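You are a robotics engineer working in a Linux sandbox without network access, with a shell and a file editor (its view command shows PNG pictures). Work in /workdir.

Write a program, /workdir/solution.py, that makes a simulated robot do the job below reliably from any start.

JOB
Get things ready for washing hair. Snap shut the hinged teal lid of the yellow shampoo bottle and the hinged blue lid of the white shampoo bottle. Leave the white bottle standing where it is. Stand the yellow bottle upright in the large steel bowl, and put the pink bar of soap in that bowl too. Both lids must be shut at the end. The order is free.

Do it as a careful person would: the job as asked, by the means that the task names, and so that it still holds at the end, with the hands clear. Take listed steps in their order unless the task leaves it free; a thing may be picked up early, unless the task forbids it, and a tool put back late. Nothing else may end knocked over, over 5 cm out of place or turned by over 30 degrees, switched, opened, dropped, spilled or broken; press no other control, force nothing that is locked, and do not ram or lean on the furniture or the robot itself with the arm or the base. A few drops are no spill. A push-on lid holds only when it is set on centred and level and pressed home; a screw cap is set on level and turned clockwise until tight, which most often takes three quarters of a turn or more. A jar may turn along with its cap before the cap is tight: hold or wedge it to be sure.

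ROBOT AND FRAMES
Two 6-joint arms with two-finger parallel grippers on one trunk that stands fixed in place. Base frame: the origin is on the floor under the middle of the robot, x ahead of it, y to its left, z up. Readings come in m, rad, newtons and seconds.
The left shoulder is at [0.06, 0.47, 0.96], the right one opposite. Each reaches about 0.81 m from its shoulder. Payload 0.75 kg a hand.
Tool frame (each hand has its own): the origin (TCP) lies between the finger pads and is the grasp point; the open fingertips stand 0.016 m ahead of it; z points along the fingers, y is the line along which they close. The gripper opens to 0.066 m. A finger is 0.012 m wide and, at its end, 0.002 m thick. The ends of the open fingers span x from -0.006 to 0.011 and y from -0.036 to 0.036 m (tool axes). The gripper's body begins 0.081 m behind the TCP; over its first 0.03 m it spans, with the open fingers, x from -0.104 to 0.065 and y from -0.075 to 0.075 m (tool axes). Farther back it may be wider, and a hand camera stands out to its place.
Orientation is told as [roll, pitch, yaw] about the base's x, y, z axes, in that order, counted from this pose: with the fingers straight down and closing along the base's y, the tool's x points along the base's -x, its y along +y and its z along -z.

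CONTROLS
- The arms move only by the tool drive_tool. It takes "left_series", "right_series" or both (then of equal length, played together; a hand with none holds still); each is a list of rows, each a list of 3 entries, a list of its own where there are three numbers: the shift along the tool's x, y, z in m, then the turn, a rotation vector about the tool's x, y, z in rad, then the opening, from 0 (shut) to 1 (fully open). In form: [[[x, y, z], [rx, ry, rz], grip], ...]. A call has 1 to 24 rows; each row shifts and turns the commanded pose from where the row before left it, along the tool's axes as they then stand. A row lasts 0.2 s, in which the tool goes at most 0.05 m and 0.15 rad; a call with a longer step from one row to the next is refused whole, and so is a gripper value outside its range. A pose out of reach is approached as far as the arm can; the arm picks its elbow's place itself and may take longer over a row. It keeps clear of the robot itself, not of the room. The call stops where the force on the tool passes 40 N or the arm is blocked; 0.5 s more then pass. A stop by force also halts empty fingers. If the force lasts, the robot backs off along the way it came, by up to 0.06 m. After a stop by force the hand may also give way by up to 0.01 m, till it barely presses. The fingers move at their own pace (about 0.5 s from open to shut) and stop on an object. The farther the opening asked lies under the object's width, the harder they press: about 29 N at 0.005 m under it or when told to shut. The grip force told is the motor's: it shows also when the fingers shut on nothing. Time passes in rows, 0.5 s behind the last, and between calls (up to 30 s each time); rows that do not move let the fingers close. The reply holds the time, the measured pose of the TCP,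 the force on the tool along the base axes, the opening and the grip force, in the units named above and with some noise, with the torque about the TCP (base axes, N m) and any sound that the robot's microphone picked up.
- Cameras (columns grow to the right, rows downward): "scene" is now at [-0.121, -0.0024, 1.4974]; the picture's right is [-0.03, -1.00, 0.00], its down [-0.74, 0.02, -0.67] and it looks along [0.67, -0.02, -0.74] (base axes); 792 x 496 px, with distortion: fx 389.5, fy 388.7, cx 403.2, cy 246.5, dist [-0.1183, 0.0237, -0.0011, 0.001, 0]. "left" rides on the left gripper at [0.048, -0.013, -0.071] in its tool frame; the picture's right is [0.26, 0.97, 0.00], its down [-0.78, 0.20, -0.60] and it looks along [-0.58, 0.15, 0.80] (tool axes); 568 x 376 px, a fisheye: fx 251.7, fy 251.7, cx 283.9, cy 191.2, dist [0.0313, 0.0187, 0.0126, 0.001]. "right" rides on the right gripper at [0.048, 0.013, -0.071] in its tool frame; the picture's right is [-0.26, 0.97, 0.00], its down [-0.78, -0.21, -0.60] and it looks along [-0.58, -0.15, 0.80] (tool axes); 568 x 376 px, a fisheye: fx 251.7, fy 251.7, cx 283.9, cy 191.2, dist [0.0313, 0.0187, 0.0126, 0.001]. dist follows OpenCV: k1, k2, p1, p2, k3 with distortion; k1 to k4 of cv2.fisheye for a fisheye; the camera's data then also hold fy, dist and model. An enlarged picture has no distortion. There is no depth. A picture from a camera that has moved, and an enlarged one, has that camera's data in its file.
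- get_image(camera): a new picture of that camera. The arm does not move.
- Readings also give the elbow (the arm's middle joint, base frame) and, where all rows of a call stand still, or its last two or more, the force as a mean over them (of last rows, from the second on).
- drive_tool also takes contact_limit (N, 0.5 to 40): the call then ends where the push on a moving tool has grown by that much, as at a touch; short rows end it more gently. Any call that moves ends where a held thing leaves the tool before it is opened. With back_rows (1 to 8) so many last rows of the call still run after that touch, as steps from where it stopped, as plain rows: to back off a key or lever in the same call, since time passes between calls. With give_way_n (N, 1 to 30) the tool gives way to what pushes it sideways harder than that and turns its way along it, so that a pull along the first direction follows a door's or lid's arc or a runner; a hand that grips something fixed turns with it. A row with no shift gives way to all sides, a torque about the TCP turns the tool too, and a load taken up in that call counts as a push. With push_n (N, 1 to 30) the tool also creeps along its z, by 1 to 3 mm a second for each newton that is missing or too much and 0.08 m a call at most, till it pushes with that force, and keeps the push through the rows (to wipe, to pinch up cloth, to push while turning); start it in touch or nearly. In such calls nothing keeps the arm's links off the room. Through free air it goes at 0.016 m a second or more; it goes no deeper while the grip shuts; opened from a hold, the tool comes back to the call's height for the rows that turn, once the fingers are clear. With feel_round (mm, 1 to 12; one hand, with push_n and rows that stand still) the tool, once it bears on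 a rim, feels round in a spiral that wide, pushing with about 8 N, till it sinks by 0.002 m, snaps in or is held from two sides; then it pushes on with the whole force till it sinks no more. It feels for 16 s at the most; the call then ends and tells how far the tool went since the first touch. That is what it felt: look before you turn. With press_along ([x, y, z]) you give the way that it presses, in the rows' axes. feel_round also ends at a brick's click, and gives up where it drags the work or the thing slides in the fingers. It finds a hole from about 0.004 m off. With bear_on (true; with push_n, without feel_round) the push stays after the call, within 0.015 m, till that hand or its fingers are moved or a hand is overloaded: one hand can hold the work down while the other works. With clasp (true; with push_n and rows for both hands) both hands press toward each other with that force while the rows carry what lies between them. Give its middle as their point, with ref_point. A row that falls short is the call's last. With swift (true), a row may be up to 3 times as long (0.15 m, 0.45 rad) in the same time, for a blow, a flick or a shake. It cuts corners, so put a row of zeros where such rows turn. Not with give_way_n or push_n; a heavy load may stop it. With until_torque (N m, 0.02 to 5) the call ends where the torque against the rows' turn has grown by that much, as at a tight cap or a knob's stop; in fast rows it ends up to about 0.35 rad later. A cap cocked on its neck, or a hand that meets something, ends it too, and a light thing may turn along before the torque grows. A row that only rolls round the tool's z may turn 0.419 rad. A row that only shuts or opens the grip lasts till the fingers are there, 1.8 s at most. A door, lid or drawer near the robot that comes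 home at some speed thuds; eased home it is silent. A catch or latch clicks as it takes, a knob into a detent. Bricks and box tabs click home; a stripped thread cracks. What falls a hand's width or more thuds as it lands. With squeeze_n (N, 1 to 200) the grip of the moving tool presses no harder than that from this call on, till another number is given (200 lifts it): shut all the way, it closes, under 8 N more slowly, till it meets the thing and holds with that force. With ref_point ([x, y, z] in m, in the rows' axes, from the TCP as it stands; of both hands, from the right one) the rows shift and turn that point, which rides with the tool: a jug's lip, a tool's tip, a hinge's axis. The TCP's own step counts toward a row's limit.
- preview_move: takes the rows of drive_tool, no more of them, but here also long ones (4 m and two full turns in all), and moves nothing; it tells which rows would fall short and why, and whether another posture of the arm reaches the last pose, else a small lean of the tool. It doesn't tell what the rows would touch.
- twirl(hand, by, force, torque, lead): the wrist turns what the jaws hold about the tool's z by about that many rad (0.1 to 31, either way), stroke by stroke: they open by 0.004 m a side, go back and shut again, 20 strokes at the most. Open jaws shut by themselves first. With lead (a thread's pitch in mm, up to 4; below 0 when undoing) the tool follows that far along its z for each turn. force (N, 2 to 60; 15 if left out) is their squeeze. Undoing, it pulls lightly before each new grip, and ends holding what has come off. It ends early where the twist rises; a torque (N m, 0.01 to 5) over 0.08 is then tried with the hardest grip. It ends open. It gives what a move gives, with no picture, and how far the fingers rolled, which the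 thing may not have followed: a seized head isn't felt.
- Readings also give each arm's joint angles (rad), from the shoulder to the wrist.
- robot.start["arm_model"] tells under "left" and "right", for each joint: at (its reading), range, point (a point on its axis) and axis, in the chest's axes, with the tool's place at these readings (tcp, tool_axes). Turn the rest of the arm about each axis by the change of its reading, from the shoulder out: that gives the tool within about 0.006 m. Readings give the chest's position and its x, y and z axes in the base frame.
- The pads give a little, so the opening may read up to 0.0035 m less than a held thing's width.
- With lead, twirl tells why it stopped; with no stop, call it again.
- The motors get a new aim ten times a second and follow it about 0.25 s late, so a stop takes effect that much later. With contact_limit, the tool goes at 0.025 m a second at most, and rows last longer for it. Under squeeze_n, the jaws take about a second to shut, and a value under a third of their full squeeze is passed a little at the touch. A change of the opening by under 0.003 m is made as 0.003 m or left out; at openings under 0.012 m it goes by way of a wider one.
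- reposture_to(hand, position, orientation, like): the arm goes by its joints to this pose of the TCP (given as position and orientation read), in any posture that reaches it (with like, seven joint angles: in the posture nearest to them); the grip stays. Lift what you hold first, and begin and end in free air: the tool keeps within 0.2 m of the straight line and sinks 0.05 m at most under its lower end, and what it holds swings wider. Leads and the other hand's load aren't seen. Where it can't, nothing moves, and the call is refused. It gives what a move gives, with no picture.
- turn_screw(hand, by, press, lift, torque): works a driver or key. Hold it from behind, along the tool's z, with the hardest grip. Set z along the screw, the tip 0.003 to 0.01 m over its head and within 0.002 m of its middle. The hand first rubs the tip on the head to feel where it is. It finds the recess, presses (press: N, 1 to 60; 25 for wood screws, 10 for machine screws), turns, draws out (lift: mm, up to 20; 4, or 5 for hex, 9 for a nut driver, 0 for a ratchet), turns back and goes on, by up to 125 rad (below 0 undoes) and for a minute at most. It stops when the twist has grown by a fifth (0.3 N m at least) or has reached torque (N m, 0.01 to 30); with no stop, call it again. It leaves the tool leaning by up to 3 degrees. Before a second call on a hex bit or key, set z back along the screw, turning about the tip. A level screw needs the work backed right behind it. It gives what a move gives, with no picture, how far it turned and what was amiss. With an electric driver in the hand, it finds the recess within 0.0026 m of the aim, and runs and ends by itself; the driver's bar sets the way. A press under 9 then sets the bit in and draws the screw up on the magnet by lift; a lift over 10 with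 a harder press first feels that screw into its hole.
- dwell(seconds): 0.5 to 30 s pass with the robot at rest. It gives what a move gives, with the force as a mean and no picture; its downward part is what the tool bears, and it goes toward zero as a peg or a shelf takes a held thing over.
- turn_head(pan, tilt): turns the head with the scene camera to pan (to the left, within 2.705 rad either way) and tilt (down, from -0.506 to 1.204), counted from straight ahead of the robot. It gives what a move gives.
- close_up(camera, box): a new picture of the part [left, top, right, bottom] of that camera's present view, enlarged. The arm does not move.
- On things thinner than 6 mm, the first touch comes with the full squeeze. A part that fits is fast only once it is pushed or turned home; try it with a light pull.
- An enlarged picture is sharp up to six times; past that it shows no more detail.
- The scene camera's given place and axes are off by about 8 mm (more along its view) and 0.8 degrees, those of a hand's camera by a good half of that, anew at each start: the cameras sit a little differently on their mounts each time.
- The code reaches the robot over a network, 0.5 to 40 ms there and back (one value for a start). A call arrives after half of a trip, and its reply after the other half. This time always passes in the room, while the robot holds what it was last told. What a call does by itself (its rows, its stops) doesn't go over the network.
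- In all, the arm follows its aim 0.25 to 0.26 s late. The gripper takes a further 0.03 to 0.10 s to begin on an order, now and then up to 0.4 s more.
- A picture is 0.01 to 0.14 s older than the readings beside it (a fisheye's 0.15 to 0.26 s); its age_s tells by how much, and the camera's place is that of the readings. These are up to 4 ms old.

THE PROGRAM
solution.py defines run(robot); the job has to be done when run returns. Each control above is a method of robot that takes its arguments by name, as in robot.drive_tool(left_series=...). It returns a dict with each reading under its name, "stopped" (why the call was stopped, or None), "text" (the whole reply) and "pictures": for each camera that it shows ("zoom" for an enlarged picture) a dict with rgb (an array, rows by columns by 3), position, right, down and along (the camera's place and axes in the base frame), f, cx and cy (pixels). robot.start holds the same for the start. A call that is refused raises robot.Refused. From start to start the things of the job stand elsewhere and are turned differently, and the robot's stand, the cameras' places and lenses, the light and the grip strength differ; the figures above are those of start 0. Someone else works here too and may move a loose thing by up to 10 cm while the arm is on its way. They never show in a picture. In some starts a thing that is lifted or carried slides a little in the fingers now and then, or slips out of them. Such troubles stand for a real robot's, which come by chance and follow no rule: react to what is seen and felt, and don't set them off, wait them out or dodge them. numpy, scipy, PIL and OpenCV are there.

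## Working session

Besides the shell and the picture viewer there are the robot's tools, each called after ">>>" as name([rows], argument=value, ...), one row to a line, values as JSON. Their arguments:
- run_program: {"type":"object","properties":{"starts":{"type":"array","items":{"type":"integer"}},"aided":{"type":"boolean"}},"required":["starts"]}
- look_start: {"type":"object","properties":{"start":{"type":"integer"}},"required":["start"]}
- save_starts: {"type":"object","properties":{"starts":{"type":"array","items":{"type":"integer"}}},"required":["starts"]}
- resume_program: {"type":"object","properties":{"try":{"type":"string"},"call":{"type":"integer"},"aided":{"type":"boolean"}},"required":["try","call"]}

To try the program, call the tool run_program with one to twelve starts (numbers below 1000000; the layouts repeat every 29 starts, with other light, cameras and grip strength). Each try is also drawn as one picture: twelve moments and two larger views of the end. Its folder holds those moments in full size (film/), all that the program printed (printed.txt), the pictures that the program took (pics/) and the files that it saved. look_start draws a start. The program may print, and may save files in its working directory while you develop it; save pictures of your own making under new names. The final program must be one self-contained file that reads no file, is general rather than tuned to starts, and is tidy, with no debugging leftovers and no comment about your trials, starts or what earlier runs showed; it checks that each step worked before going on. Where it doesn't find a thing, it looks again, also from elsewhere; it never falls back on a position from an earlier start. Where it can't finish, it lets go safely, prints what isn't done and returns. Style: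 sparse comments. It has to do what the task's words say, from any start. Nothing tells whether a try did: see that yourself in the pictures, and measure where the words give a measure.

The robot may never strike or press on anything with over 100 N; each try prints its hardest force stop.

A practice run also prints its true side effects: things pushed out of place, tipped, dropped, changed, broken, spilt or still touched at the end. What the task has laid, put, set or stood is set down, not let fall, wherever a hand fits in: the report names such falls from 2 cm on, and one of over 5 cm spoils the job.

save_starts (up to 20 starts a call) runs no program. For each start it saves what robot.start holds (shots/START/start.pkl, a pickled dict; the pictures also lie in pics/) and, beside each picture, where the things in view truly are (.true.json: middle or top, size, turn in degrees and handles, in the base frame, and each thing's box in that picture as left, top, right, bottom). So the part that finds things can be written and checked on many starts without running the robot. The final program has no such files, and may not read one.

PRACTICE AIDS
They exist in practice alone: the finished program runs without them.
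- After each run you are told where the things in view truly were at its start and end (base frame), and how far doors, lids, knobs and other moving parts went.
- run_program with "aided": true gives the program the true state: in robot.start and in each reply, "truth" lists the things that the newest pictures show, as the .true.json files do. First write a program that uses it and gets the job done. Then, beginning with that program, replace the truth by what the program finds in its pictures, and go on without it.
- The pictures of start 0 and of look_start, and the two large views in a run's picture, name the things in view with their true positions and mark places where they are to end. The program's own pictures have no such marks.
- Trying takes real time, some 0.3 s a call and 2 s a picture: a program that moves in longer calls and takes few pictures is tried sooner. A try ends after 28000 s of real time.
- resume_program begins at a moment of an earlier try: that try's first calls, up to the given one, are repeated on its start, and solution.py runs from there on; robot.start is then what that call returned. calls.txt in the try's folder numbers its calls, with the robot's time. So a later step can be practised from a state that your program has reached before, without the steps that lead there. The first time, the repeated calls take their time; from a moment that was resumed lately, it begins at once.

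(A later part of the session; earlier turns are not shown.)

```bash
cd /workdir/dev; sed -n 262,345p f_job.py; cat g_run.py; cat x_place.py
```

```text
    def raise_load(self, arm):
        rise = RIM + 0.02 - surface(arm.holds, compose(arm.pose, arm.held))[:, 2].min()
        if rise > 0.01:
            arm.move(*[arm.reachable(shifted(arm.pose, part * rise * UP), LOADED_REACH) for part in (0.3, 0.6, 1)],
                     step=0.012)

    def lifted(self, arm, hand):
        return arm.reachable(shifted(hand, (RIM + 0.02 - TABLE) * UP), LOADED_REACH)

    def plan_table_spot(self, arm, R):
        """Where the hand, turned so, can set its load down; abreast of the bowl, it is well within the table's edge."""
        room, bowl, options = self.room(), self.things["bowl"], []
        load = surface(arm.holds, compose(Pose(np.zeros(3), R), arm.held))
        for ahead, aside in product((-0.03, 0.01, 0.05), np.arange(0.2, 0.51, 0.05)):
            hand = Pose(np.r_[bowl.p[:2] + [ahead, arm.sign * aside], TABLE - load[:, 2].min()], R)
            if room.tree.query(load + hand.p)[0].min() > 0.04:
                options.append((room.cost(arm, [self.lifted(arm, hand), hand], 0.02) + aside, hand))
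        return cheapest(options, f"set the {arm.holds} down")

    # The soap

    @staticmethod
    def soap_grasp(tilt, back):
        """The tool's pose in the soap's frame."""
        return hand_at(np.array([-back, 0, 0.006 * np.cos(tilt)]), aim(0, tilt))

    def plan_lay(self, arm, held):
        """The cost and the pose of bringing the held soap as low into the bowl as the hand allows."""
        bowl, options = self.things["bowl"], [(np.inf, None)]
        azimuth = arm.azimuth(bowl.p)
        offsets = np.arange(-0.02, 0.041, 0.004)[:, None] * heading(azimuth)
        for tilt in np.radians(np.arange(10, 56, 1.5)):
            hand = Pose(bowl.p, aim(azimuth, tilt))
            soap = compose(hand, held)
            touch = rise_needed(put(SOAP, soap) + offsets[:, None], bowl)
            clear = rise_needed(put(arm.body[arm.body[:, 2] < -0.03], hand) + offsets[:, None], bowl, 0.008)
            for offset, low, free in zip(offsets, touch, clear):
                goal = shifted(hand, offset + max(low - 0.003, free) * UP)
                if arm.stretch(goal) < REACH - 0.001 and free - low < 0.035:
                    drop = soap.p[2] + max(low, free) - (bowl.p[2] - RIM + BOWL_FLOOR + 0.015)
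                    options.append((50 * drop + 25 * max(0, free - low + 0.016) + 0.3 * abs(soap.R[2, 0]), goal))
        return min(options, key=lambda option: option[0])

    def plan_takeover(self, arm, back=0.019):
        """The cost of laying the soap down, and the grasp at one end that suits it best."""
        grasps = [self.soap_grasp(tilt, back) for tilt in np.radians([20, 30, 40, 50, 60, 70, 80])]
        return min(((self.plan_lay(arm, inverse(grasp))[0], grasp) for grasp in grasps), key=lambda option: option[0])

    @staticmethod
    def soap_way(soap, grasp, steep):
        return approach(compose(level(soap), grasp), steep)

    def plan_soap(self, arm):
        """A grasp that suits laying the soap down or handing it over, and how steeply to approach it."""
        soap, room, options = self.things["soap"], self.room("soap"), []
        handed = self.plan_takeover(self.other(arm))[0] + HANDOVER_COST
        for tilt, end in product(np.radians(np.arange(-15, 46, 7.5)), (0, 1, -1)):
            # Fingers that lean over the soap's free end have to leave more of it to the other hand.
            overhang = max(0, -end * tilt)
            grasp = self.soap_grasp(tilt, end * (0.019 + 0.01 * overhang))
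            cost = min(self.plan_lay(arm, inverse(grasp))[0], handed if end else np.inf) + 0.19 * abs(end) + overhang
            for turn, aslant, steep in product((0, np.pi), np.radians([0, -8, 8, -16, 16]), (0, 1)):
                choice = compose(Pose(0.011 * abs(aslant) * UP, rot(turn * UP) @ rot(aslant * X)), grasp), steep
                risk = 4 * abs(aslant) + 0.1 * steep
                options.append((cost + risk + room.cost(arm, self.soap_way(soap, *choice), 0.003), choice))
        return cheapest(options, "take the soap")

    def plan_meeting(self, giver, taker):
        """Where the giver holds the soap out over the bowl, and the taker's grasp of it."""
        room, options = self.room(), []
        for back, flip in product((0.019, 0.023, 0.027), (X, Y, UP, 0 * UP)):
            choice = compose(Pose(0, rot(np.pi * flip)), self.plan_takeover(taker, back)[1])
            taking = compose(giver.held, choice)
            gap = cKDTree(giver.body).query(put(taker.body, taking))[0].min()
            if gap < 0.005 or taking.R[2, 2] > 0:
                continue
            for x, azimuth, roll in product((0.52, 0.48, 0.44), np.radians(np.arange(50, 111, 10)), (-1, 1)):
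                place = np.array([x, 0, 1.14])
                give = hand_at(place, aim(-giver.sign * azimuth, np.pi / 2, roll * np.pi / 2), giver.held.p)
                cost = room.cost(giver, approach(give), 0.02) + room.cost(taker, approach(compose(give, taking)), 0.02)
                cost += 0.3 * abs(azimuth - 1.4) + 5 * abs(x - self.things["bowl"].p[0])
                options.append((cost + 150 * max(0, 0.012 - gap) + 70 * (back - 0.019), (give, choice)))
        return min(options, key=lambda option: option[0], default=(np.inf, None))
def run(robot):
    job = Job(robot)
    robot.turn_head(pan=0, tilt=0.8)
    for _ in range(8 * TRIES):
        try:
            if not job.work():
                break
        except (Trouble, robot.Refused, ValueError, cv2.error) as trouble:
            print("Trouble:", trouble)
    left = [what for what, _, _ in job.steps_left()]
    print("Not done: " + "; ".join(left) if left else "Done.")

PLACES = {(0.521, -0.005): [([0.5549, 0.1829, 0.865], -2.723), ([0.4978, 0.1607, 0.865], -3.059), ([0.5434, 0.181, 0.865], -2.913), ([0.5519, 0.1863, 0.865], -2.828)], (0.522, -0.029): [([0.518, 0.1386, 0.865], -3.111)], (0.52, 0.0): [([0.4783, 0.1589, 0.865], -2.273), ([0.4808, 0.1647, 0.865], -2.164)], (0.561, -0.099): [([0.5415, 0.1141, 0.865], -2.174)], (0.476, 0.009): [([0.5507, 0.1899, 0.865], 2.634)], (0.555, -0.069): [([0.6327, 0.1501, 0.865], -2.381)]}
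_take = Job.take_soap; PLACED = []
def take_soap(self):
    if not PLACED:
        PLACED.append(1); arm = self.left; b = self.things['bowl'].p[:2]
        key = min(PLACES, key=lambda k: norm(np.array(k) - b)); opts = PLACES[key]
        p, yaw = opts[int(abs(self.robot.start['left_force'][0]) * 10 + abs(self.robot.start['left_force'][1]) * 10) % len(opts)]
        src = self.things['soap']; yaw = bearing(src.R[:, 0]) + wrap(yaw - bearing(src.R[:, 0]), np.pi)
        goal = self.things['soap'] = Pose(np.r_[np.array(p[:2]) + b - key, .865], rot(yaw * UP)); choice = self.plan_soap(arm); self.things['soap'] = src
        way = self.close_in(arm, 'soap', self.soap_way, lambda: choice); dz = way[2].p[2] - self.soap_way(src._replace(p=np.r_[src.p[:2], .865]), *choice)[2].p[2]
        self.grasp(arm, 'soap'); end = shifted(self.soap_way(goal, *choice)[2], dz * UP)
        arm.move(shifted(arm.pose, .012 * UP), shifted(end, .012 * UP), shifted(end, .001 * UP), step=.008); self.release(arm); arm.move(shifted(self.soap_way(goal, *choice)[0], dz * UP), step=.015)
        log('PLACED', p, tstate()); raise Trouble('placed')
    _take(self)
Job.take_soap = take_soap
```

```bash
cd /workdir/dev; grep -n "^>\|TROUBLE\|rouble\|> " ../runs/048_start232/log.txt | cut -c1-160 | head -80; cat ../runs/048_start232/printed.txt | head -40; ls ../runs/048_start232 ../runs/048_start232/film
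```

```text
1:> take_stock
8:> shut white bottle
9:> sweep white bottle
10:> plan_sweep white bottle
22:> press white bottle
23:> plan_press white bottle
35:> take_stock
41:> shut yellow bottle
42:> sweep yellow bottle
43:> plan_sweep yellow bottle
56:> press yellow bottle
57:> plan_press yellow bottle
74:> take_stock
80:> plan_soap
89:> grasp soap
92:< grasp TROUBLE the left hand missed the soap
93:> take_stock
102:> take_soap
103:> plan_soap
112:> grasp soap
117:> deliver_soap
118:> lay_soap
124:> release
129:> take_stock
138:> right_bottle
139:> plan_righting
147:> grasp yellow bottle
150:< right_bottle TROUBLE the left arm did not get there: stopped in row 10 (left hand): the held thing left the tool; the commanded pose is now the measured o
151:> take_stock
161:> right_bottle
162:> plan_righting
170:< right_bottle TROUBLE the left hand does not see the yellow bottle
171:> take_stock
182:> right_bottle
183:> plan_righting
191:> grasp yellow bottle
201:> let_go
202:> release
206:> take_stock
213:> take_bottle
214:> plan_bottle
222:> grasp yellow bottle
227:> stand_bottle
235:> undo_turn
240:< stand_bottle TROUBLE the yellow bottle does not come down freely on the floor of the bowl
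241:< take_bottle TROUBLE the yellow bottle does not come down freely on the floor of the bowl
242:> take_stock
248:> stand_bottle
256:> undo_turn
260:> let_go
261:> release
266:> take_stock
276:> right_bottle
277:> plan_righting
288:> grasp yellow bottle
311:> let_go
312:> release
317:> take_stock
Trouble: the left hand missed the soap
Trouble: the left arm did not get there: stopped in row 10 (left hand): the held thing left the tool; the commanded pose is now the measured one
Trouble: the left hand does not see the yellow bottle
Trouble: the yellow bottle does not come down freely on the floor of the bowl
Not done: stand the yellow bottle in the bowl
../runs/048_start232:
calls.txt
film
film.png
fit01.jpg
fit02.jpg
fit03.jpg
fit04.jpg
fit04.pkl
fit05.jpg
fit05.pkl
fit06.jpg
fit06.pkl
fit07.jpg
fit07.pkl
fit08.jpg
fit08.pkl
fit09.jpg
fit09.pkl
fit10.jpg
fit100.jpg
fit101.jpg
fit101.pkl
fit102.jpg
fit103.jpg
fit11.jpg
fit12.jpg
fit13.jpg
fit13.pkl
fit14.jpg
fit14.pkl
fit15.jpg
fit15.pkl
fit16.jpg
fit16.pkl
fit17.jpg
fit17.pkl
fit18.jpg
fit18.pkl
fit19.jpg
fit19.pkl
fit20.jpg
fit20.pkl
fit21.jpg
fit22.jpg
fit23.jpg
fit24.jpg
fit25.jpg
fit26.jpg
fit27.jpg
fit28.jpg
fit29.jpg
fit30.jpg
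fit31.jpg
fit32.jpg
fit33.jpg
fit34.jpg
fit35.jpg
fit36.jpg
fit37.jpg
fit38.jpg
fit39.jpg
fit40.jpg
fit41.jpg
fit42.jpg
fit43.jpg
fit43.pkl
fit44.jpg
fit44.pkl
fit45.jpg
fit45.pkl
fit46.jpg
fit47.jpg
fit48.jpg
fit49.jpg
fit50.jpg
fit51.jpg
fit52.jpg
fit52.pkl
fit53.jpg
fit53.pkl
fit54.jpg
fit54.pkl
fit55.jpg
fit55.pkl
fit56.jpg
fit57.jpg
fit58.jpg
fit59.jpg
fit60.jpg
fit61.jpg
fit62.jpg
fit63.jpg
fit63.pkl
fit64.jpg
fit64.pkl
fit65.jpg
fit65.pkl
fit66.jpg
fit66.pkl
fit67.jpg
fit68.jpg
fit69.jpg
fit69.pkl
fit70.jpg
fit71.jpg
fit72.jpg
fit73.jpg
fit74.jpg
fit74.pkl
fit75.jpg
fit75.pkl
fit76.jpg
fit76.pkl
fit77.jpg
fit77.pkl
fit78.jpg
fit78.pkl
fit79.jpg
fit80.jpg
fit80.pkl
fit81.jpg
fit82.jpg
fit83.jpg
fit84.jpg
fit84.pkl
fit85.jpg
fit86.jpg
fit86.pkl
fit87.jpg
fit87.pkl
fit88.jpg
fit89.jpg
fit90.jpg
fit91.jpg
fit92.jpg
fit93.jpg
fit94.jpg
fit95.jpg
fit95.pkl
fit96.jpg
fit96.pkl
fit97.jpg
fit97.pkl
fit98.jpg
fit98.pkl
fit99.jpg
log.txt
pics
printed.txt
solution.py
tau.txt

../runs/048_start232/film:
00_0s.png
01_33s.png
02_52s.png
03_88s.png
04_126s.png
05_161s.png
06_196s.png
07_241s.png
08_272s.png
09_316s.png
10_330s.png
11_355s.png
```

```bash
cd /workdir/dev; sed -n 74,150p ../runs/048_start232/log.txt | sed 's/err \[[^]]*\] [0-9.]*d F/F/; s/dq.*op/op/; s/  */ /g; s/\[ /[/g' | cut -c1-230
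```

```text
> take_stock
 #60 l t=74.2 to [0.25 0.52 1.2 ] F [10. 1. 11.] q [1.5 0.01 2.06 -0.28] op 0.066 
 fit21 white bottle q=1.00 p [0.58 -0.237 1.046] yaw 2 up [0.8 0.2] lid 4 moved [0.6 -0.2 0.4] | err [0.1 2.8 1.4] 1.6d lid -0.0 0.1s
 fit22 yellow bottle q=1.00 p [0.52 0.324 1.042] yaw -47 up [-0.9 0.6] lid 3 moved [2.7 -0.2 -4. ] | err [3.5 1.2 -3. ] -2.5d lid -0.0 0.1s
 fit23 soap q=0.99 p [0.48 0.225 0.87 ] yaw 13 up [0.3 -4.2] lid 0 moved [0.1 0.1 3.4] | err [-0.8 -3. 5.4] -2.2d lid 0 0.0s
 survey: missing [] score 0.65 shift [-0.006 0.013 -0.009] bowl err [1. 2.] 
> plan_soap
< plan_soap 2.9s (Pose(p=([-0.016, 0.002, 0.01 ]), R=([[-0.924, 0. , 0.383], [-0.105, 0.961, -0.255], [-0.368, -0.276, -0.888]]), lid=0.0), 0)
 #66 l t=82.1 to [0.43 0.236 0.947] F [2. -2. 7.] q [1.96 -0.2 0.67 1.03] op 0.066 
 fit24 soap q=1.00 p [0.48 0.228 0.866] yaw 10 up [2.4 -6.3] lid 0 moved [0.7 2.8 -4.2] | err [-1.4 -0.1 1.2] -4.8d lid 0 0.0s
 #68 l t=83.9 to [0.451 0.232 0.902] F [-11. 6. 2.] q [1.96 -0.15 0.52 0.93] op 0.066 
 fit25 soap q=1.00 p [0.48 0.227 0.863] yaw 10 up [1.8 -7.8] lid 0 moved [0. -1.1 -2.8] | err [-1.4 -1.2 -1.6] -5.1d lid 0 0.0s
 #70 l t=85.3 to [0.463 0.226 0.873] F [-17. 10. 9.] q [1.94 -0.16 0.46 0.93] op 0.066 y[0.592, 0.243, 0.906] y48 t71 ylid 0.0
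 #71 l t=86.4 to [0.463 0.226 0.873] F [-20. 15. 12.] q [1.93 -0.17 0.47 0.94] op 0.066 s[0.479, 0.227, 0.865] y-166 t0 y[0.591, 0.25, 0.873] y39 t89
 #72 l t=87.5 to [0.463 0.226 0.873] F [-4. 4. 24.] q [1.93 -0.17 0.46 0.93] op 0.066 y[0.592, 0.251, 0.873] y39 t89
> grasp soap
 #73 grip 0.0 0.0257 27.2 s[0.481, 0.23, 0.878] y-165 t61
 #74 grip 1.0 0.064 0.1 s[0.481, 0.235, 0.873] y-152 t31
< grasp TROUBLE the left hand missed the soap
> take_stock
 #75 l t=92.5 to [0.464 0.215 0.951] F [-2. 0. -11.] q [1.83 -0.09 0.65 0.85] op 0.0657 s[0.478, 0.235, 0.865] y-137 t11
 #77 l t=99.4 to [0.25 0.52 1.2 ] F [2. -1. -3.] q [1.51 0.01 2.06 -0.27] op 0.0657 
 fit26 white bottle q=1.00 p [0.579 -0.237 1.046] yaw 3 up [0.8 0.5] lid 4 moved [0. -0. 0.4] | err [-1.2 2.9 1.4] 3.1d lid -0.0 0.1s
 fit27 yellow bottle q=0.41 p [0.452 0.164 1.047] yaw 46 up [-0.2 -0.3] lid 161 moved [14.5 37.5 1.2] | err [-215.4 5.5 154.2] -83.2d lid 0.0 0.4s
 fit28 yellow bottle q=0.72 p [0.659 0.175 0.874] yaw 99 up [36.5 -44.2] lid 1 moved [-7.3 1.7 1.6] | err [-8.4 15.8 -19.4] -30.5d lid 0.0 0.2s
 fit29 yellow bottle q=0.69 p [0.554 0.142 0.958] yaw 88 up [14.1 -52.2] lid 15 moved [64.1 5. -51.5] | err [-113.3 -16.4 65.5] -41.2d lid 0.0 0.3s
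 fit30 soap q=1.00 p [0.471 0.23 0.875] yaw 43 up [-3. 2.4] lid 0 moved [-8.2 3.7 8.3] | err [-6.6 -4.5 10.3] -0.1d lid 0 0.0s
 survey: missing [] score 0.65 shift [-0.006 0.013 -0.009] bowl err [1. 2.] 
> take_soap
> plan_soap
< plan_soap 3.9s (Pose(p=([-0.003, 0. , 0.007]), R=([[0.866, -0. , -0.5 ], [-0. , -1. , 0. ], [-0.5 , 0. , -0.866]]), lid=0.0), 0)
 #85 l t=109.8 to [0.497 0.254 0.947] F [-23. 6. -2.] q [1.03 0.45 1.71 -2.11] op 0.0657 
 #86 l t=110.9 to [0.497 0.254 0.947] F [-3. 1. -10.] q [1.03 0.45 1.72 -2.1 ] op 0.0657 
 fit31 soap q=0.84 p [0.473 0.241 0.864] yaw 39 up [-12. -5.8] lid 0 moved [1.6 10.6 -11.3] | err [-5. 6.1 -1. ] -3.7d lid 0 0.0s
 fit32 soap q=0.83 p [0.475 0.243 0.865] yaw 39 up [-10.7 -4. ] lid 0 moved [2.2 1.8 0.7] | err [-2.8 7.9 -0.3] -4.2d lid 0 0.0s
 #89 l t=112.8 to [0.485 0.251 0.897] F [5. -2. 5.] q [1.14 0.42 1.6 -2.22] op 0.0657 
 fit33 soap q=0.94 p [0.476 0.242 0.862] yaw 37 up [-5.9 1.5] lid 0 moved [1. -1.2 -2.5] | err [-1.7 6.6 -2.8] -5.7d lid 0 0.0s
 #91 l t=114.1 to [0.474 0.24 0.869] F [6. -2. 6.] q [1.22 0.44 1.52 -2.25] op 0.0657 
> grasp soap
 #92 grip 0.0 0.0531 26.2 s[0.476, 0.236, 0.865] y-137 t11
 #93 l t=117.6 to [0.504 0.263 0.934] F [-28. 7. -4.] q [0.95 0.41 1.77 -2.2 ] op 0.0531 s[0.504, 0.263, 0.93] y-138 t10
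 fit34 soap q=0.85 p [0.503 0.266 0.927] yaw 37 up [-2.2 -1.2] lid 0 moved [-2.5 -1.4 -0.7] | err [-0.6 2.7 -3.4] -5.5d lid 0 0.0s
 #95 l t=120.5 to [0.487 0.269 1.018] F [-3. 0. -11.] q [0.83 0.45 1.97 -2.11] op 0.0531 s[0.487, 0.268, 1.014] y-138 t10
> deliver_soap
> lay_soap
 #96 l t=126.0 to [0.511 0.009 1.027] F [-19. 18. -7.] q [0.71 -0.01 1.16 0. ] op 0.0531 s[0.509, 0.007, 1.027] y-43 t4
 fit35 soap q=0.81 p [0.509 0.007 1.021] yaw 134 up [-0.8 -0.9] lid 0 moved [1.6 -0.2 -2. ] | err [-0.1 -0.1 -6.4] -2.6d lid 0 0.0s
 survey: missing [] score 0.58 shift [-0.006 0.013 -0.009] bowl err [1. 2.] 
 #100 l t=129.0 to [0.536 -0.017 0.9 ] F [5. -6. 6.] q [0.74 0.01 0.92 0. ] op 0.0531 s[0.539, -0.016, 0.896] y-41 t3
 #101 l t=130.5 to [0.536 -0.017 0.875] F [6. -5. 5.] q [0.79 -0. 0.85 -0. ] op 0.0531 s[0.536, -0.02, 0.873] y-42 t3
> release
 #102 grip 1.0 0.066 0.1 s[0.534, -0.017, 0.869] y-41 t0
 #103 l t=132.9 to [0.536 -0.017 0.9 ] F [-4. 3. -10.] q [0.75 0. 0.91 -0.01] op 0.066 
 fit36 soap q=0.94 p [0.532 -0.015 0.864] yaw 135 up [2.4 -3. ] lid 0 moved [-1.8 5.4 -0.2] | err [-1.6 2.3 -5. ] -4.2d lid 0 0.0s
 #105 l t=135.3 to [0.51 0.009 1.029] F [1. 1. -8.] q [0.69 -0.02 1.17 0.01] op 0.066 
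> take_stock
 #106 l t=140.2 to [0.25 0.52 1.2 ] F [11. 1. 12.] q [1.5 0.02 2.05 -0.29] op 0.066 
 fit37 white bottle q=1.00 p [0.579 -0.237 1.046] yaw 3 up [0.7 0.6] lid 4 moved [0. -0. 0.5] | err [-1.2 2.9 1.5] 3.0d lid -0.0 0.1s
 fit38 yellow bottle q=0.72 p [0.659 0.174 0.874] yaw 98 up [35.8 -44.7] lid 1 moved [0. -0.1 1.8] | err [-8.3 15.7 -19.2] -30.9d lid 0.0 0.1s
 fit39 yellow bottle q=0.72 p [0.659 0.174 0.874] yaw 98 up [35.8 -44.7] lid 1 moved [0. -0.1 1.8] | err [-8.3 15.7 -19.2] -30.9d lid 0.0 0.2s
 fit40 yellow bottle q=0.68 p [0.55 0.141 0.962] yaw 93 up [13.9 -52.2] lid 103 moved [60.5 4. -48.2] | err [-117.7 -17.6 68.8] -36.2d lid 0.0 0.3s
 fit41 soap q=0.72 p [0.54 -0.017 0.868] yaw 136 up [2. 3.7] lid 0 moved [7.4 -2. 0.8] | err [5.8 0.3 -1.2] -2.7d lid 0 0.0s
 fit42 soap q=0.72 p [0.54 -0.017 0.868] yaw 136 up [1.9 3.9] lid 0 moved [7.6 -2. 0.6] | err [6.1 0.3 -1.4] -2.9d lid 0 0.1s
 survey: missing [] score 0.68 shift [-0.006 0.013 -0.009] bowl err [1. 2.] 
> right_bottle
> plan_righting
< plan_righting 0.2s (<<run_path>.Arm object at 0x7f26f4e08ec0>, (0.5235987755982988), (0.7853981633974483), 3.141592653589793)
 #113 l t=146.8 to [0.631 0.209 0.937] F [-25. 10. -3.] q [0.96 0.31 1.02 2.49] op 0.066 
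 fit43 yellow bottle q=0.92 p [0.654 0.173 0.866] yaw 100 up [31.7 -47.6] lid 1 moved [-5. -1.5 -8.2] | err [-13.3 14.1 -27.5] -29.4d lid 0.0 0.0s
 fit44 yellow bottle q=0.92 p [0.654 0.173 0.866] yaw 93 up [31.7 -47.6] lid 1 moved [-0.4 0.3 0.5] | err [-13.7 14.4 -27. ] -36.3d lid 0.0 0.1s
 #116 l t=148.5 to [0.642 0.191 0.89 ] F [-26. 10. 0.] q [0.89 0.36 0.99 2.38] op 0.066 
 fit45 yellow bottle q=0.93 p [0.652 0.172 0.868] yaw 48 up [32.1 -47.5] lid 2 moved [-1.8 -1.4 1.7] | err [-15.6 12.9 -25.3] -81.6d lid 0.0 0.0s
 #118 l t=149.7 to [0.648 0.177 0.866] F [-28. 13. 1.] q [0.81 0.34 0.99 2.41] op 0.066 
> grasp yellow bottle
 #119 grip 0.0 0.0393 26.8 y[0.592, 0.251, 0.873] y40 t89 ylid -0.0
 !! call 120 stopped in row 10 (left hand): the held thing left the tool; the commanded pose is now the measured one None [-8.7, 4.1, -3.3] [0.1, -0.4, 0.8]
< right_bottle TROUBLE the left arm did not get there: stopped in row 10 (left hand): the held thing left the tool; the commanded pose is now the measured one
```

View /workdir/runs/048_start232/film.png

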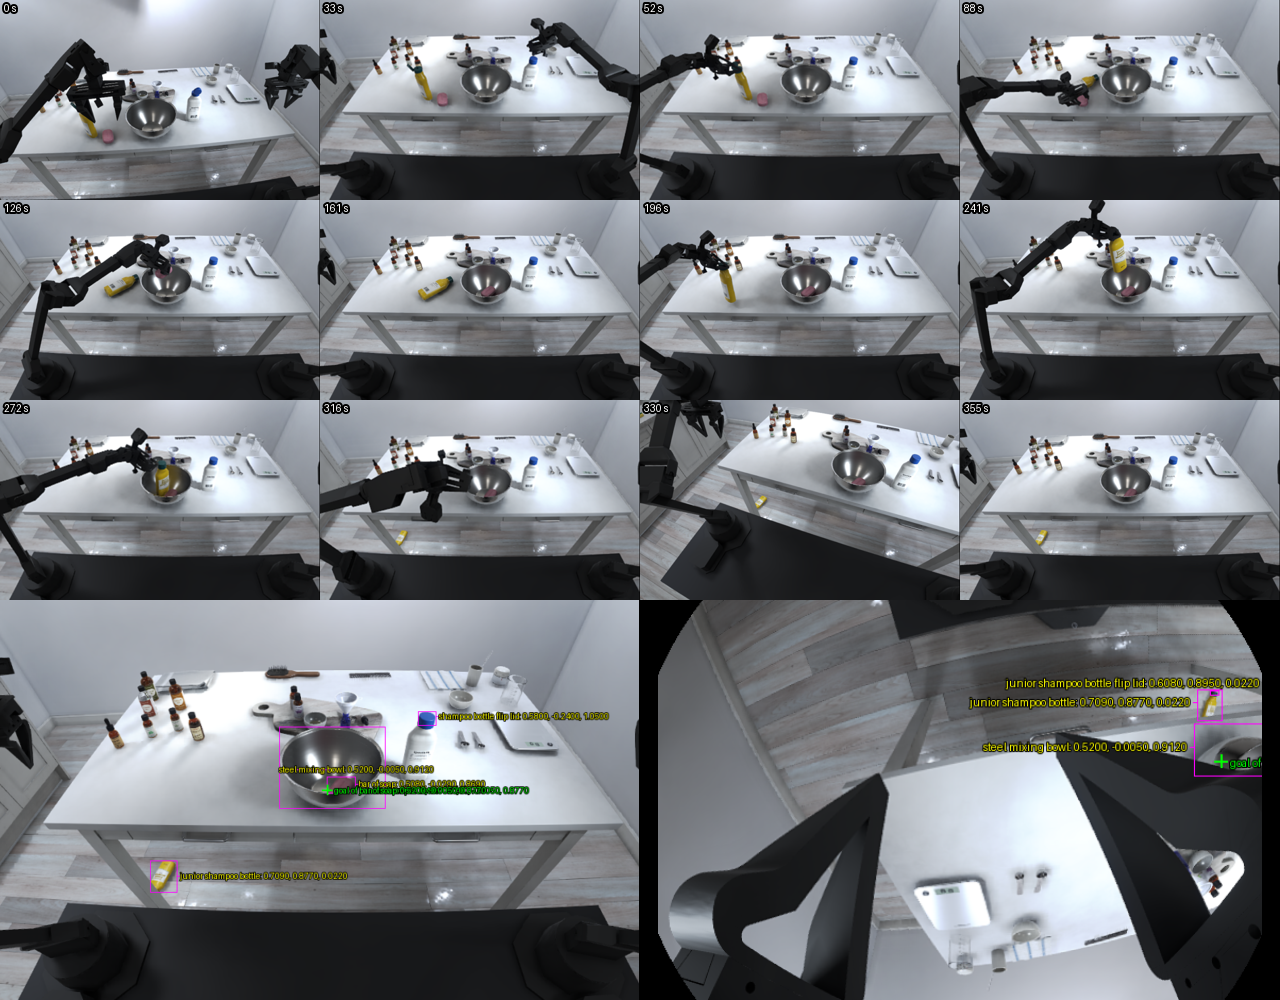

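```bash
cd /workdir/dev; sed -n 206,320p ../runs/048_start232/log.txt | sed 's/err \[[^]]*\] [0-9.]*d F/F/; s/dq.*op/op/; s/  */ /g; s/\[ /[/g' | cut -c1-210
```

```text
> take_stock
 #166 l t=207.7 to [0.25 0.52 1.2 ] F [1. -2. -11.] q [1.5 0. 2.06 -0.26] op 0.0657 y[0.496, 0.379, 0.947] y48 t0
 fit70 white bottle q=1.00 p [0.578 -0.237 1.046] yaw 3 up [0.5 0.7] lid 4 moved [-0.4 0.1 0. ] | err [-2. 3.2 1. ] 3.0d lid -0.0 0.1s
 fit71 yellow bottle q=0.98 p [0.498 0.379 1.041] yaw -44 up [-1.1 0.5] lid 3 moved [-2.1 0.6 -5.1] | err [1.4 0.1 -4.1] -2.2d lid -0.0 0.2s
 fit72 soap q=0.77 p [0.539 -0.017 0.868] yaw 137 up [2.5 4. ] lid 0 moved [7.7 -2. 0.7] | err [5. 0.3 -1.3] -2.3d lid 0 0.0s
 fit73 soap q=0.77 p [0.539 -0.017 0.867] yaw 137 up [2.4 4.1] lid 0 moved [8. -1.9 0.4] | err [5.3 0.3 -1.6] -2.5d lid 0 0.1s
 survey: missing [] score 0.67 shift [-0.006 0.013 -0.01 ] bowl err [-0. 2.] 
> take_bottle
> plan_bottle
< plan_bottle 9.2s ((0.8428965325602022), (1.0995574287564276))
 #173 l t=227.6 to [0.455 0.33 1.072] F [2. -2. 6.] q [1.72 -1.1 1.49 1.85] op 0.0657 
 fit74 yellow bottle q=0.94 p [0.503 0.374 1.058] yaw -43 up [-1.3 -7.4] lid 2 moved [5. -5.2 17.2] | err [6.4 -5.1 13.1] -1.2d lid -0.0 0.1s
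 fit75 yellow bottle q=0.95 p [0.503 0.374 1.058] yaw -41 up [-1.1 -7.5] lid 2 moved [-0.3 1.1 5.8] | err [5.9 -5.2 13.2] 0.4d lid -0.0 0.1s
 #176 l t=229.3 to [0.486 0.354 1.063] F [-13. 9. -2.] q [1.72 -1.14 1.38 1.83] op 0.0657 
 fit76 yellow bottle q=0.89 p [0.502 0.374 1.056] yaw -41 up [0.3 -6.2] lid 3 moved [-0.7 1. 3.8] | err [5. -5.5 11.4] 0.7d lid -0.0 0.1s
 #178 l t=230.8 to [0.503 0.374 1.052] F [2. -3. 6.] q [1.73 -1.15 1.32 1.84] op 0.0657 
> grasp yellow bottle
 #179 grip 0.0 0.0436 27.4 y[0.496, 0.38, 0.947] y48 t0
 #180 l t=233.6 to [0.502 0.375 1.071] F [-0. 1. -14.] q [1.69 -1.12 1.35 1.77] op 0.0432 y[0.495, 0.379, 0.962] y49 t0
 fit77 yellow bottle q=0.90 p [0.5 0.374 1.067] yaw -42 up [2.9 -0.7] lid 3 moved [-0.8 0.6 -2. ] | err [3.7 -5.5 7. ] -0.2d lid -0.0 0.1s
 #182 l t=236.2 to [0.502 0.375 1.196] F [-15. 13. -15.] q [1.31 -1.09 1.53 1.41] op 0.0432 y[0.501, 0.379, 1.095] y47 t1
> stand_bottle
 #183 l t=240.8 to [0.558 0.039 1.188] F [-24. 18. -19.] q [0.84 0.15 0.74 -0.15] op 0.0432 y[0.561, 0.035, 1.099] y-45 t7
 fit78 yellow bottle q=0.83 p [0.555 0.039 1.187] yaw -136 up [-4.5 1.1] lid 3 moved [0.1 0.5 1.4] | err [-2. -5.8 -7. ] -1.8d lid -0.0 0.0s
 survey: missing [] score 0.59 shift [-0.006 0.013 -0.01 ] bowl err [1. 2.] 
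 fit79 yellow bottle q=1.00 p [0.561 0.05 1.192] yaw -137 up [-1.9 7. ] lid 3 moved [5.4 10.4 8.6] | err [3.5 4.5 -3.3] -1.7d lid -0.0 0.0s
 #189 l t=244.2 to [0.557 0.027 1.09 ] F [25. -22. 3.] q [1.02 0.13 0.61 -0.21] op 0.0399 y[0.551, 0.023, 1.004] y-44 t7
 #190 l t=245.9 to [0.557 0.027 1.06 ] F [23. -20. 1.] q [1.12 0.17 0.52 -0.26] op 0.0399 y[0.553, 0.028, 0.978] y-44 t7
 #191 l t=248.6 to [0.53 -0.001 1.044] F [20. -15. 6.] q [1.18 -0. 0.45 -0.08] op 0.0399 s[0.516, -0.028, 0.869] y-32 t0 y[0.528, 0.003, 0.978] y-44 t7 ylid 0.0
> undo_turn
 fit80 yellow bottle q=0.73 p [0.531 0.005 1.067] yaw -138 up [0.6 0.1] lid 2 moved [-0.4 0.3 2.3] | err [-4.4 -5.5 -5. ] -4.1d lid 0.0 0.1s
 #193 l t=250.7 to [0.531 -0. 1.042] F [-4. 5. 6.] q [1.18 -0.21 0.44 0.06] op 0.0396 y[0.525, 0.0, 0.979] y-43 t3 ylid -0.0
 #194 nudge [526.4 -3.5 1063.1] [4. -7. 13.] tilt 59.4 
 #195 nudge [527.1 -3.7 1062.8] [8. -9. 16.] tilt 59.8 s[0.516, -0.028, 0.868] y-32 t0
< stand_bottle TROUBLE the yellow bottle does not come down freely on the floor of the bowl
< take_bottle TROUBLE the yellow bottle does not come down freely on the floor of the bowl
> take_stock
 #196 l t=255.4 to [0.517 0.008 1.179] F [0. 1. -14.] q [0.84 -0.14 0.81 -0.04] op 0.0393 s[0.516, -0.028, 0.869] y-32 t0 y[0.511, 0.01, 1.093] y-42 t2 ylid 0.1
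 fit81 white bottle q=1.00 p [0.579 -0.237 1.047] yaw 3 up [0.4 0.7] lid 4 moved [1. -0.4 0.6] | err [-0.9 2.8 1.6] 3.0d lid -0.0 0.1s
 fit82 soap q=0.83 p [0.523 -0.028 0.868] yaw 147 up [2.1 0.5] lid 0 moved [-9.5 -13.9 1.1] | err [7.4 -0.4 -0.9] -0.9d lid 0 0.0s
 fit83 soap q=0.83 p [0.523 -0.028 0.868] yaw 147 up [2.1 0.5] lid 0 moved [-9.5 -13.9 1.1] | err [7.4 -0.4 -0.9] -0.9d lid 0 0.1s
 survey: missing [] score 0.60 shift [-0.006 0.013 -0.009] bowl err [1. 2.] 
> stand_bottle
 #201 l t=257.4 to [0.527 0.033 1.179] F [13. -14. -0.] q [0.84 0.08 0.85 -0.31] op 0.0393 y[0.527, 0.041, 1.102] y-47 t1 ylid 0.0
 fit84 yellow bottle q=0.86 p [0.526 0.037 1.191] yaw -138 up [-2.6 -5.6] lid 2 moved [-7.8 -8.1 -5. ] | err [-2.1 -3.8 -8.3] -0.1d lid 0.0 0.1s
 survey: missing [] score 0.60 shift [-0.006 0.013 -0.01 ] bowl err [-0. 2.] y[0.527, 0.041, 1.102] y-48 t1
 fit85 yellow bottle q=1.00 p [0.531 0.046 1.194] yaw -139 up [1. 0.8] lid 2 moved [4.2 8.8 7.1] | err [2.1 5. -5.1] -1.3d lid 0.0 0.0s
 #207 l t=260.6 to [0.541 0.02 1.082] F [19. -18. 3.] q [1.13 0.11 0.53 -0.37] op 0.0393 y[0.539, 0.028, 1.002] y-48 t1 ylid 0.1
 #208 l t=262.5 to [0.541 0.02 1.049] F [3. -3. 5.] q [1.23 0.12 0.42 -0.38] op 0.0393 y[0.542, 0.028, 0.965] y-47 t1
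 #209 l t=264.5 to [0.528 -0. 1.043] F [-17. 18. -8.] q [1.23 0.01 0.4 -0.27] op 0.0393 s[0.51, -0.031, 0.869] y-30 t0 y[0.534, 0.016, 0.957] y-46 t2 ylid 0.2
> undo_turn
 fit86 yellow bottle q=0.82 p [0.53 0.007 1.047] yaw -143 up [-3.4 -5.8] lid 2 moved [0.6 -0.1 0.1] | err [-4.2 -5.3 -8.1] -6.3d lid 0.2 0.0s
 #211 nudge [532.3 4.4 1040.6] [-7. 9. -2.] tilt 58.2 y[0.534, 0.015, 0.957] y-46 t1
 #212 nudge [533.1 3.3 1041.5] [4. -2. 5.] tilt 58.9 s[0.509, -0.031, 0.869] y-31 t0 y[0.536, 0.013, 0.958] y-46 t1
> let_go
> release
 #213 grip 1.0 0.066 0.0 s[0.509, -0.03, 0.869] y-31 t0 y[0.536, 0.015, 0.951] y-46 t0 ylid -0.0
 fit87 yellow bottle q=0.90 p [0.533 0.01 1.04 ] yaw -141 up [1.6 -9.2] lid 3 moved [0.1 -3.4 -11.5] | err [-2.6 -5.7 -9.3] -5.1d lid -0.0 0.1s
 #215 l t=268.7 to [0.536 0.005 1.043] F [-16. 11. -6.] q [1.23 0.04 0.38 -0.29] op 0.066 
 #216 l t=271.7 to [0.496 0.05 1.09 ] F [16. -13. 2.] q [1.45 0.02 0.39 -0.28] op 0.066 
> take_stock
 #217 l t=276.0 to [0.25 0.52 1.2 ] F [8. 1. 8.] q [1.5 0.01 2.07 -0.26] op 0.066 
 fit88 white bottle q=1.00 p [0.578 -0.237 1.046] yaw 3 up [0.4 0.7] lid 4 moved [-1.1 0.4 0.1] | err [-2. 3.2 1.1] 3.0d lid -0.0 0.1s
 fit89 yellow bottle q=0.85 p [0.536 0.018 1.048] yaw -136 up [-1.2 0.7] lid 4 moved [2.9 8.4 1.8] | err [0.3 2.7 -1.2] 0.1d lid -0.0 0.1s
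 fit90 yellow bottle q=0.85 p [0.541 0.018 1.044] yaw 39 up [-0.1 1.2] lid 4 moved [7.6 8.4 -1.9] | err [5. 2.7 -4.9] -5.2d lid -0.0 0.4s
 fit91 yellow bottle q=0.40 p [0.779 0.021 0.874] yaw -6 up [57.2 0.8] lid 70 moved [-20.2 0.1 1.7] | err [242.8 5.2 -175.3] -50.2d lid -0.0 0.2s
 fit92 yellow bottle q=0.86 p [0.558 0.018 1.03 ] yaw 169 up [51. 5.] lid 10 moved [-34.2 -0.8 20.3] | err [22.5 2.8 -18.7] -55.6d lid -0.0 0.2s
 fit93 soap q=0.53 p [0.505 -0.066 0.867] yaw -125 up [-10.2 -1. ] lid 0 moved [-16.8 -37.8 0. ] | err [-4.3 -36.2 -2. ] 86.2d lid 0 0.0s
 fit94 soap q=0.65 p [0.506 -0.047 0.866] yaw -28 up [-3.3 -5.5] lid 0 moved [-15.9 -19. -0.7] | err [-3.5 -17.5 -2.7] 2.9d lid 0 0.1s
 survey: missing [] score 0.63 shift [-0.006 0.013 -0.01 ] bowl err [-1. 2.] 
> right_bottle
> plan_righting
< plan_righting 0.2s (<<run_path>.Arm object at 0x7f26f4e08ec0>, (1.0471975511965976), (1.0471975511965976), 3.141592653589793)
 #226 l t=284.4 to [0.489 0.012 1.063] F [-4. 7. 0.] q [0.81 -1. 1.25 -1.83] op 0.066 
 fit95 yellow bottle q=0.62 p [0.534 0.012 1.057] yaw 150 up [52.8 -4.7] lid 9 moved [-24.4 -6.4 27.1] | err [-1.9 -3.6 8.3] -73.8d lid -0.0 0.1s
 fit96 yellow bottle q=0.71 p [0.534 0.013 1.056] yaw 142 up [53.6 -3.6] lid 9 moved [0.1 1.4 -1.2] | err [-1.8 -2.2 7.1] -82.4d lid -0.0 0.1s
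 #229 l t=285.9 to [0.503 0.015 1.067] F [14. -26. 3.] q [1. -0.96 1.04 -1.89] op 0.066 
 #230 l t=287.1 to [0.503 0.015 1.067] F [-1. 5. -9.] q [0.99 -0.97 1.03 -1.89] op 0.066 
 #231 l t=288.2 to [0.503 0.015 1.067] F [-1. 0. 4.] q [0.99 -0.97 1.04 -1.88] op 0.066 
 fit97 yellow bottle q=0.67 p [0.534 0.016 1.055] yaw 118 up [53.3 -16.2] lid 9 moved [-0.1 2.8 -0.8] | err [-1.9 0.6 6.3] 74.1d lid -0.0 0.1s
 #233 l t=289.8 to [0.529 0.018 1.052] F [15. -23. 0.] q [1.15 -0.89 0.72 -2.05] op 0.066 
 #234 l t=290.8 to [0.529 0.018 1.052] F [16. -22. 3.] q [1.15 -0.89 0.71 -2.04] op 0.066 
> grasp yellow bottle
 #235 grip 0.0 0.0436 26.9 y[0.536, 0.018, 0.952] y-46 t2
 #237 l t=298.7 to [0.339 0.075 1.197] F [-3. 14. -13.] q [1.44 -0.91 1.13 -2.03] op 0.0426 s[0.508, -0.029, 0.869] y-28 t0 y[0.361, 0.062, 1.091] y-46 t13 b[0.52, -0.005, 0.912] y84 t0
 fit98 yellow bottle q=0.67 p [0.347 0.072 1.189] yaw 161 up [-10.1 8.9] lid 9 moved [9.3 -0.3 -7.2] | err [4.9 -0.9 1.8] -62.8d lid -0.0 0.1s
 fit99 yellow bottle q=0.78 p [0.344 0.085 1.187] yaw 157 up [-3.9 10.6] lid 9 moved [-3. 12.2 -1.4] | err [1.9 11.3 0.4] -67.5d lid -0.0 0.0s
 #241 l t=300.2 to [0.336 0.073 1.188] F [-5. 18. -16.] q [1.27 -0.82 1.31 -2.24] op 0.0426 y[0.353, 0.079, 1.091] y-47 t8
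 fit100 yellow bottle q=0.71 p [0.346 0.082 1.189] yaw 145 up [1.7 -0.7] lid 9 moved [3.7 -3.4 -1.7] | err [5.8 9.5 -1.4] -78.0d lid -0.0 0.0s
 #244 l t=301.5 to [0.335 0.074 1.191] F [8. -21. 8.] q [1.29 -0.85 1.29 -2.22] op 0.0426 y[0.357, 0.077, 1.09] y-47 t9
 #245 nudge [336.5 71.8 1187.2] [6. -21. 7.] tilt 55.0 y[0.357, 0.076, 1.087] y-47 t9
 #246 nudge [336. 72.5 1183.2] [7. -22. 7.] tilt 55.0 y[0.357, 0.077, 1.083] y-47 t9
 #247 nudge [336.2 73. 1180.1] [7. -21. 7.] tilt 55.0 y[0.357, 0.077, 1.08] y-47 t9
 #248 nudge [335.9 73.3 1175.9] [6. -21. 7.] tilt 55.0 y[0.357, 0.078, 1.076] y-47 t9
 #249 nudge [336. 73.2 1173. ] [6. -20. 7.] tilt 55.1 y[0.357, 0.078, 1.073] y-47 t9
 #250 nudge [335.9 73.1 1169.7] [6. -20. 7.] tilt 55.1 y[0.357, 0.078, 1.07] y-47 t9
 #251 nudge [336.1 72.8 1165.8] [6. -21. 6.] tilt 55.0 y[0.356, 0.078, 1.065] y-47 t9
 #252 nudge [335.8 73.4 1163. ] [6. -20. 5.] tilt 55.1 y[0.356, 0.078, 1.063] y-47 t9
 #253 nudge [335.9 73.7 1158.5] [7. -19. 6.] tilt 55.0 y[0.356, 0.079, 1.058] y-47 t9
 #254 nudge [335.6 74.2 1155.7] [6. -21. 5.] tilt 55.1 y[0.356, 0.079, 1.055] y-47 t9
 #255 nudge [335.3 74.3 1152.3] [6. -20. 4.] tilt 55.1 y[0.355, 0.079, 1.052] y-47 t9
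 #256 nudge [335.5 73.7 1149.3] [5. -20. 5.] tilt 55.1 y[0.355, 0.079, 1.049] y-47 t9
 #257 nudge [335.4 74. 1145.3] [6. -21. 4.] tilt 55.1 y[0.355, 0.079, 1.045] y-47 t9
 #258 nudge [335.7 74.3 1142.7] [6. -20. 5.] tilt 55.2 y[0.355, 0.079, 1.042] y-47 t9
 #259 nudge [335.5 74.5 1139. ] [6. -19. 4.] tilt 55.1 y[0.355, 0.079, 1.038] y-47 t9
> let_go
> release
 !! call 260 None thud, thud, thud [4.1, -9.4, -0.4] [0.6, 0.3, -0.7]
 #260 grip 1.0 0.0657 0.1 y[0.613, 0.704, 0.028] y129 t90 ylid 0.0
 fit101 yellow bottle: nothing
 #262 l t=316.2 to [0.277 0.087 1.19 ] F [1. 2. -10.] q [1.43 -0.93 1.38 -2.08] op 0.0657 y[0.709, 0.877, 0.022] y80 t90
> take_stock
 #265 l t=328.6 to [0.25 0.52 1.2 ] F [3. -1. 3.] q [1.51 0.02 2.06 -0.26] op 0.0657 
 fit102 white bottle q=1.00 p [0.578 -0.237 1.046] yaw 3 up [0.3 0.7] lid 4 moved [0.2 -0.1 0.2] | err [-1.8 3.1 1.2] 3.2d lid -0.0 0.1s
 fit103 soap q=1.00 p [0.515 -0.029 0.867] yaw 152 up [2.9 2.1] lid 0 moved [-6.2 -1. 0.2] | err [7.2 0.1 -1.8] -0.5d lid 0 0.0s
```

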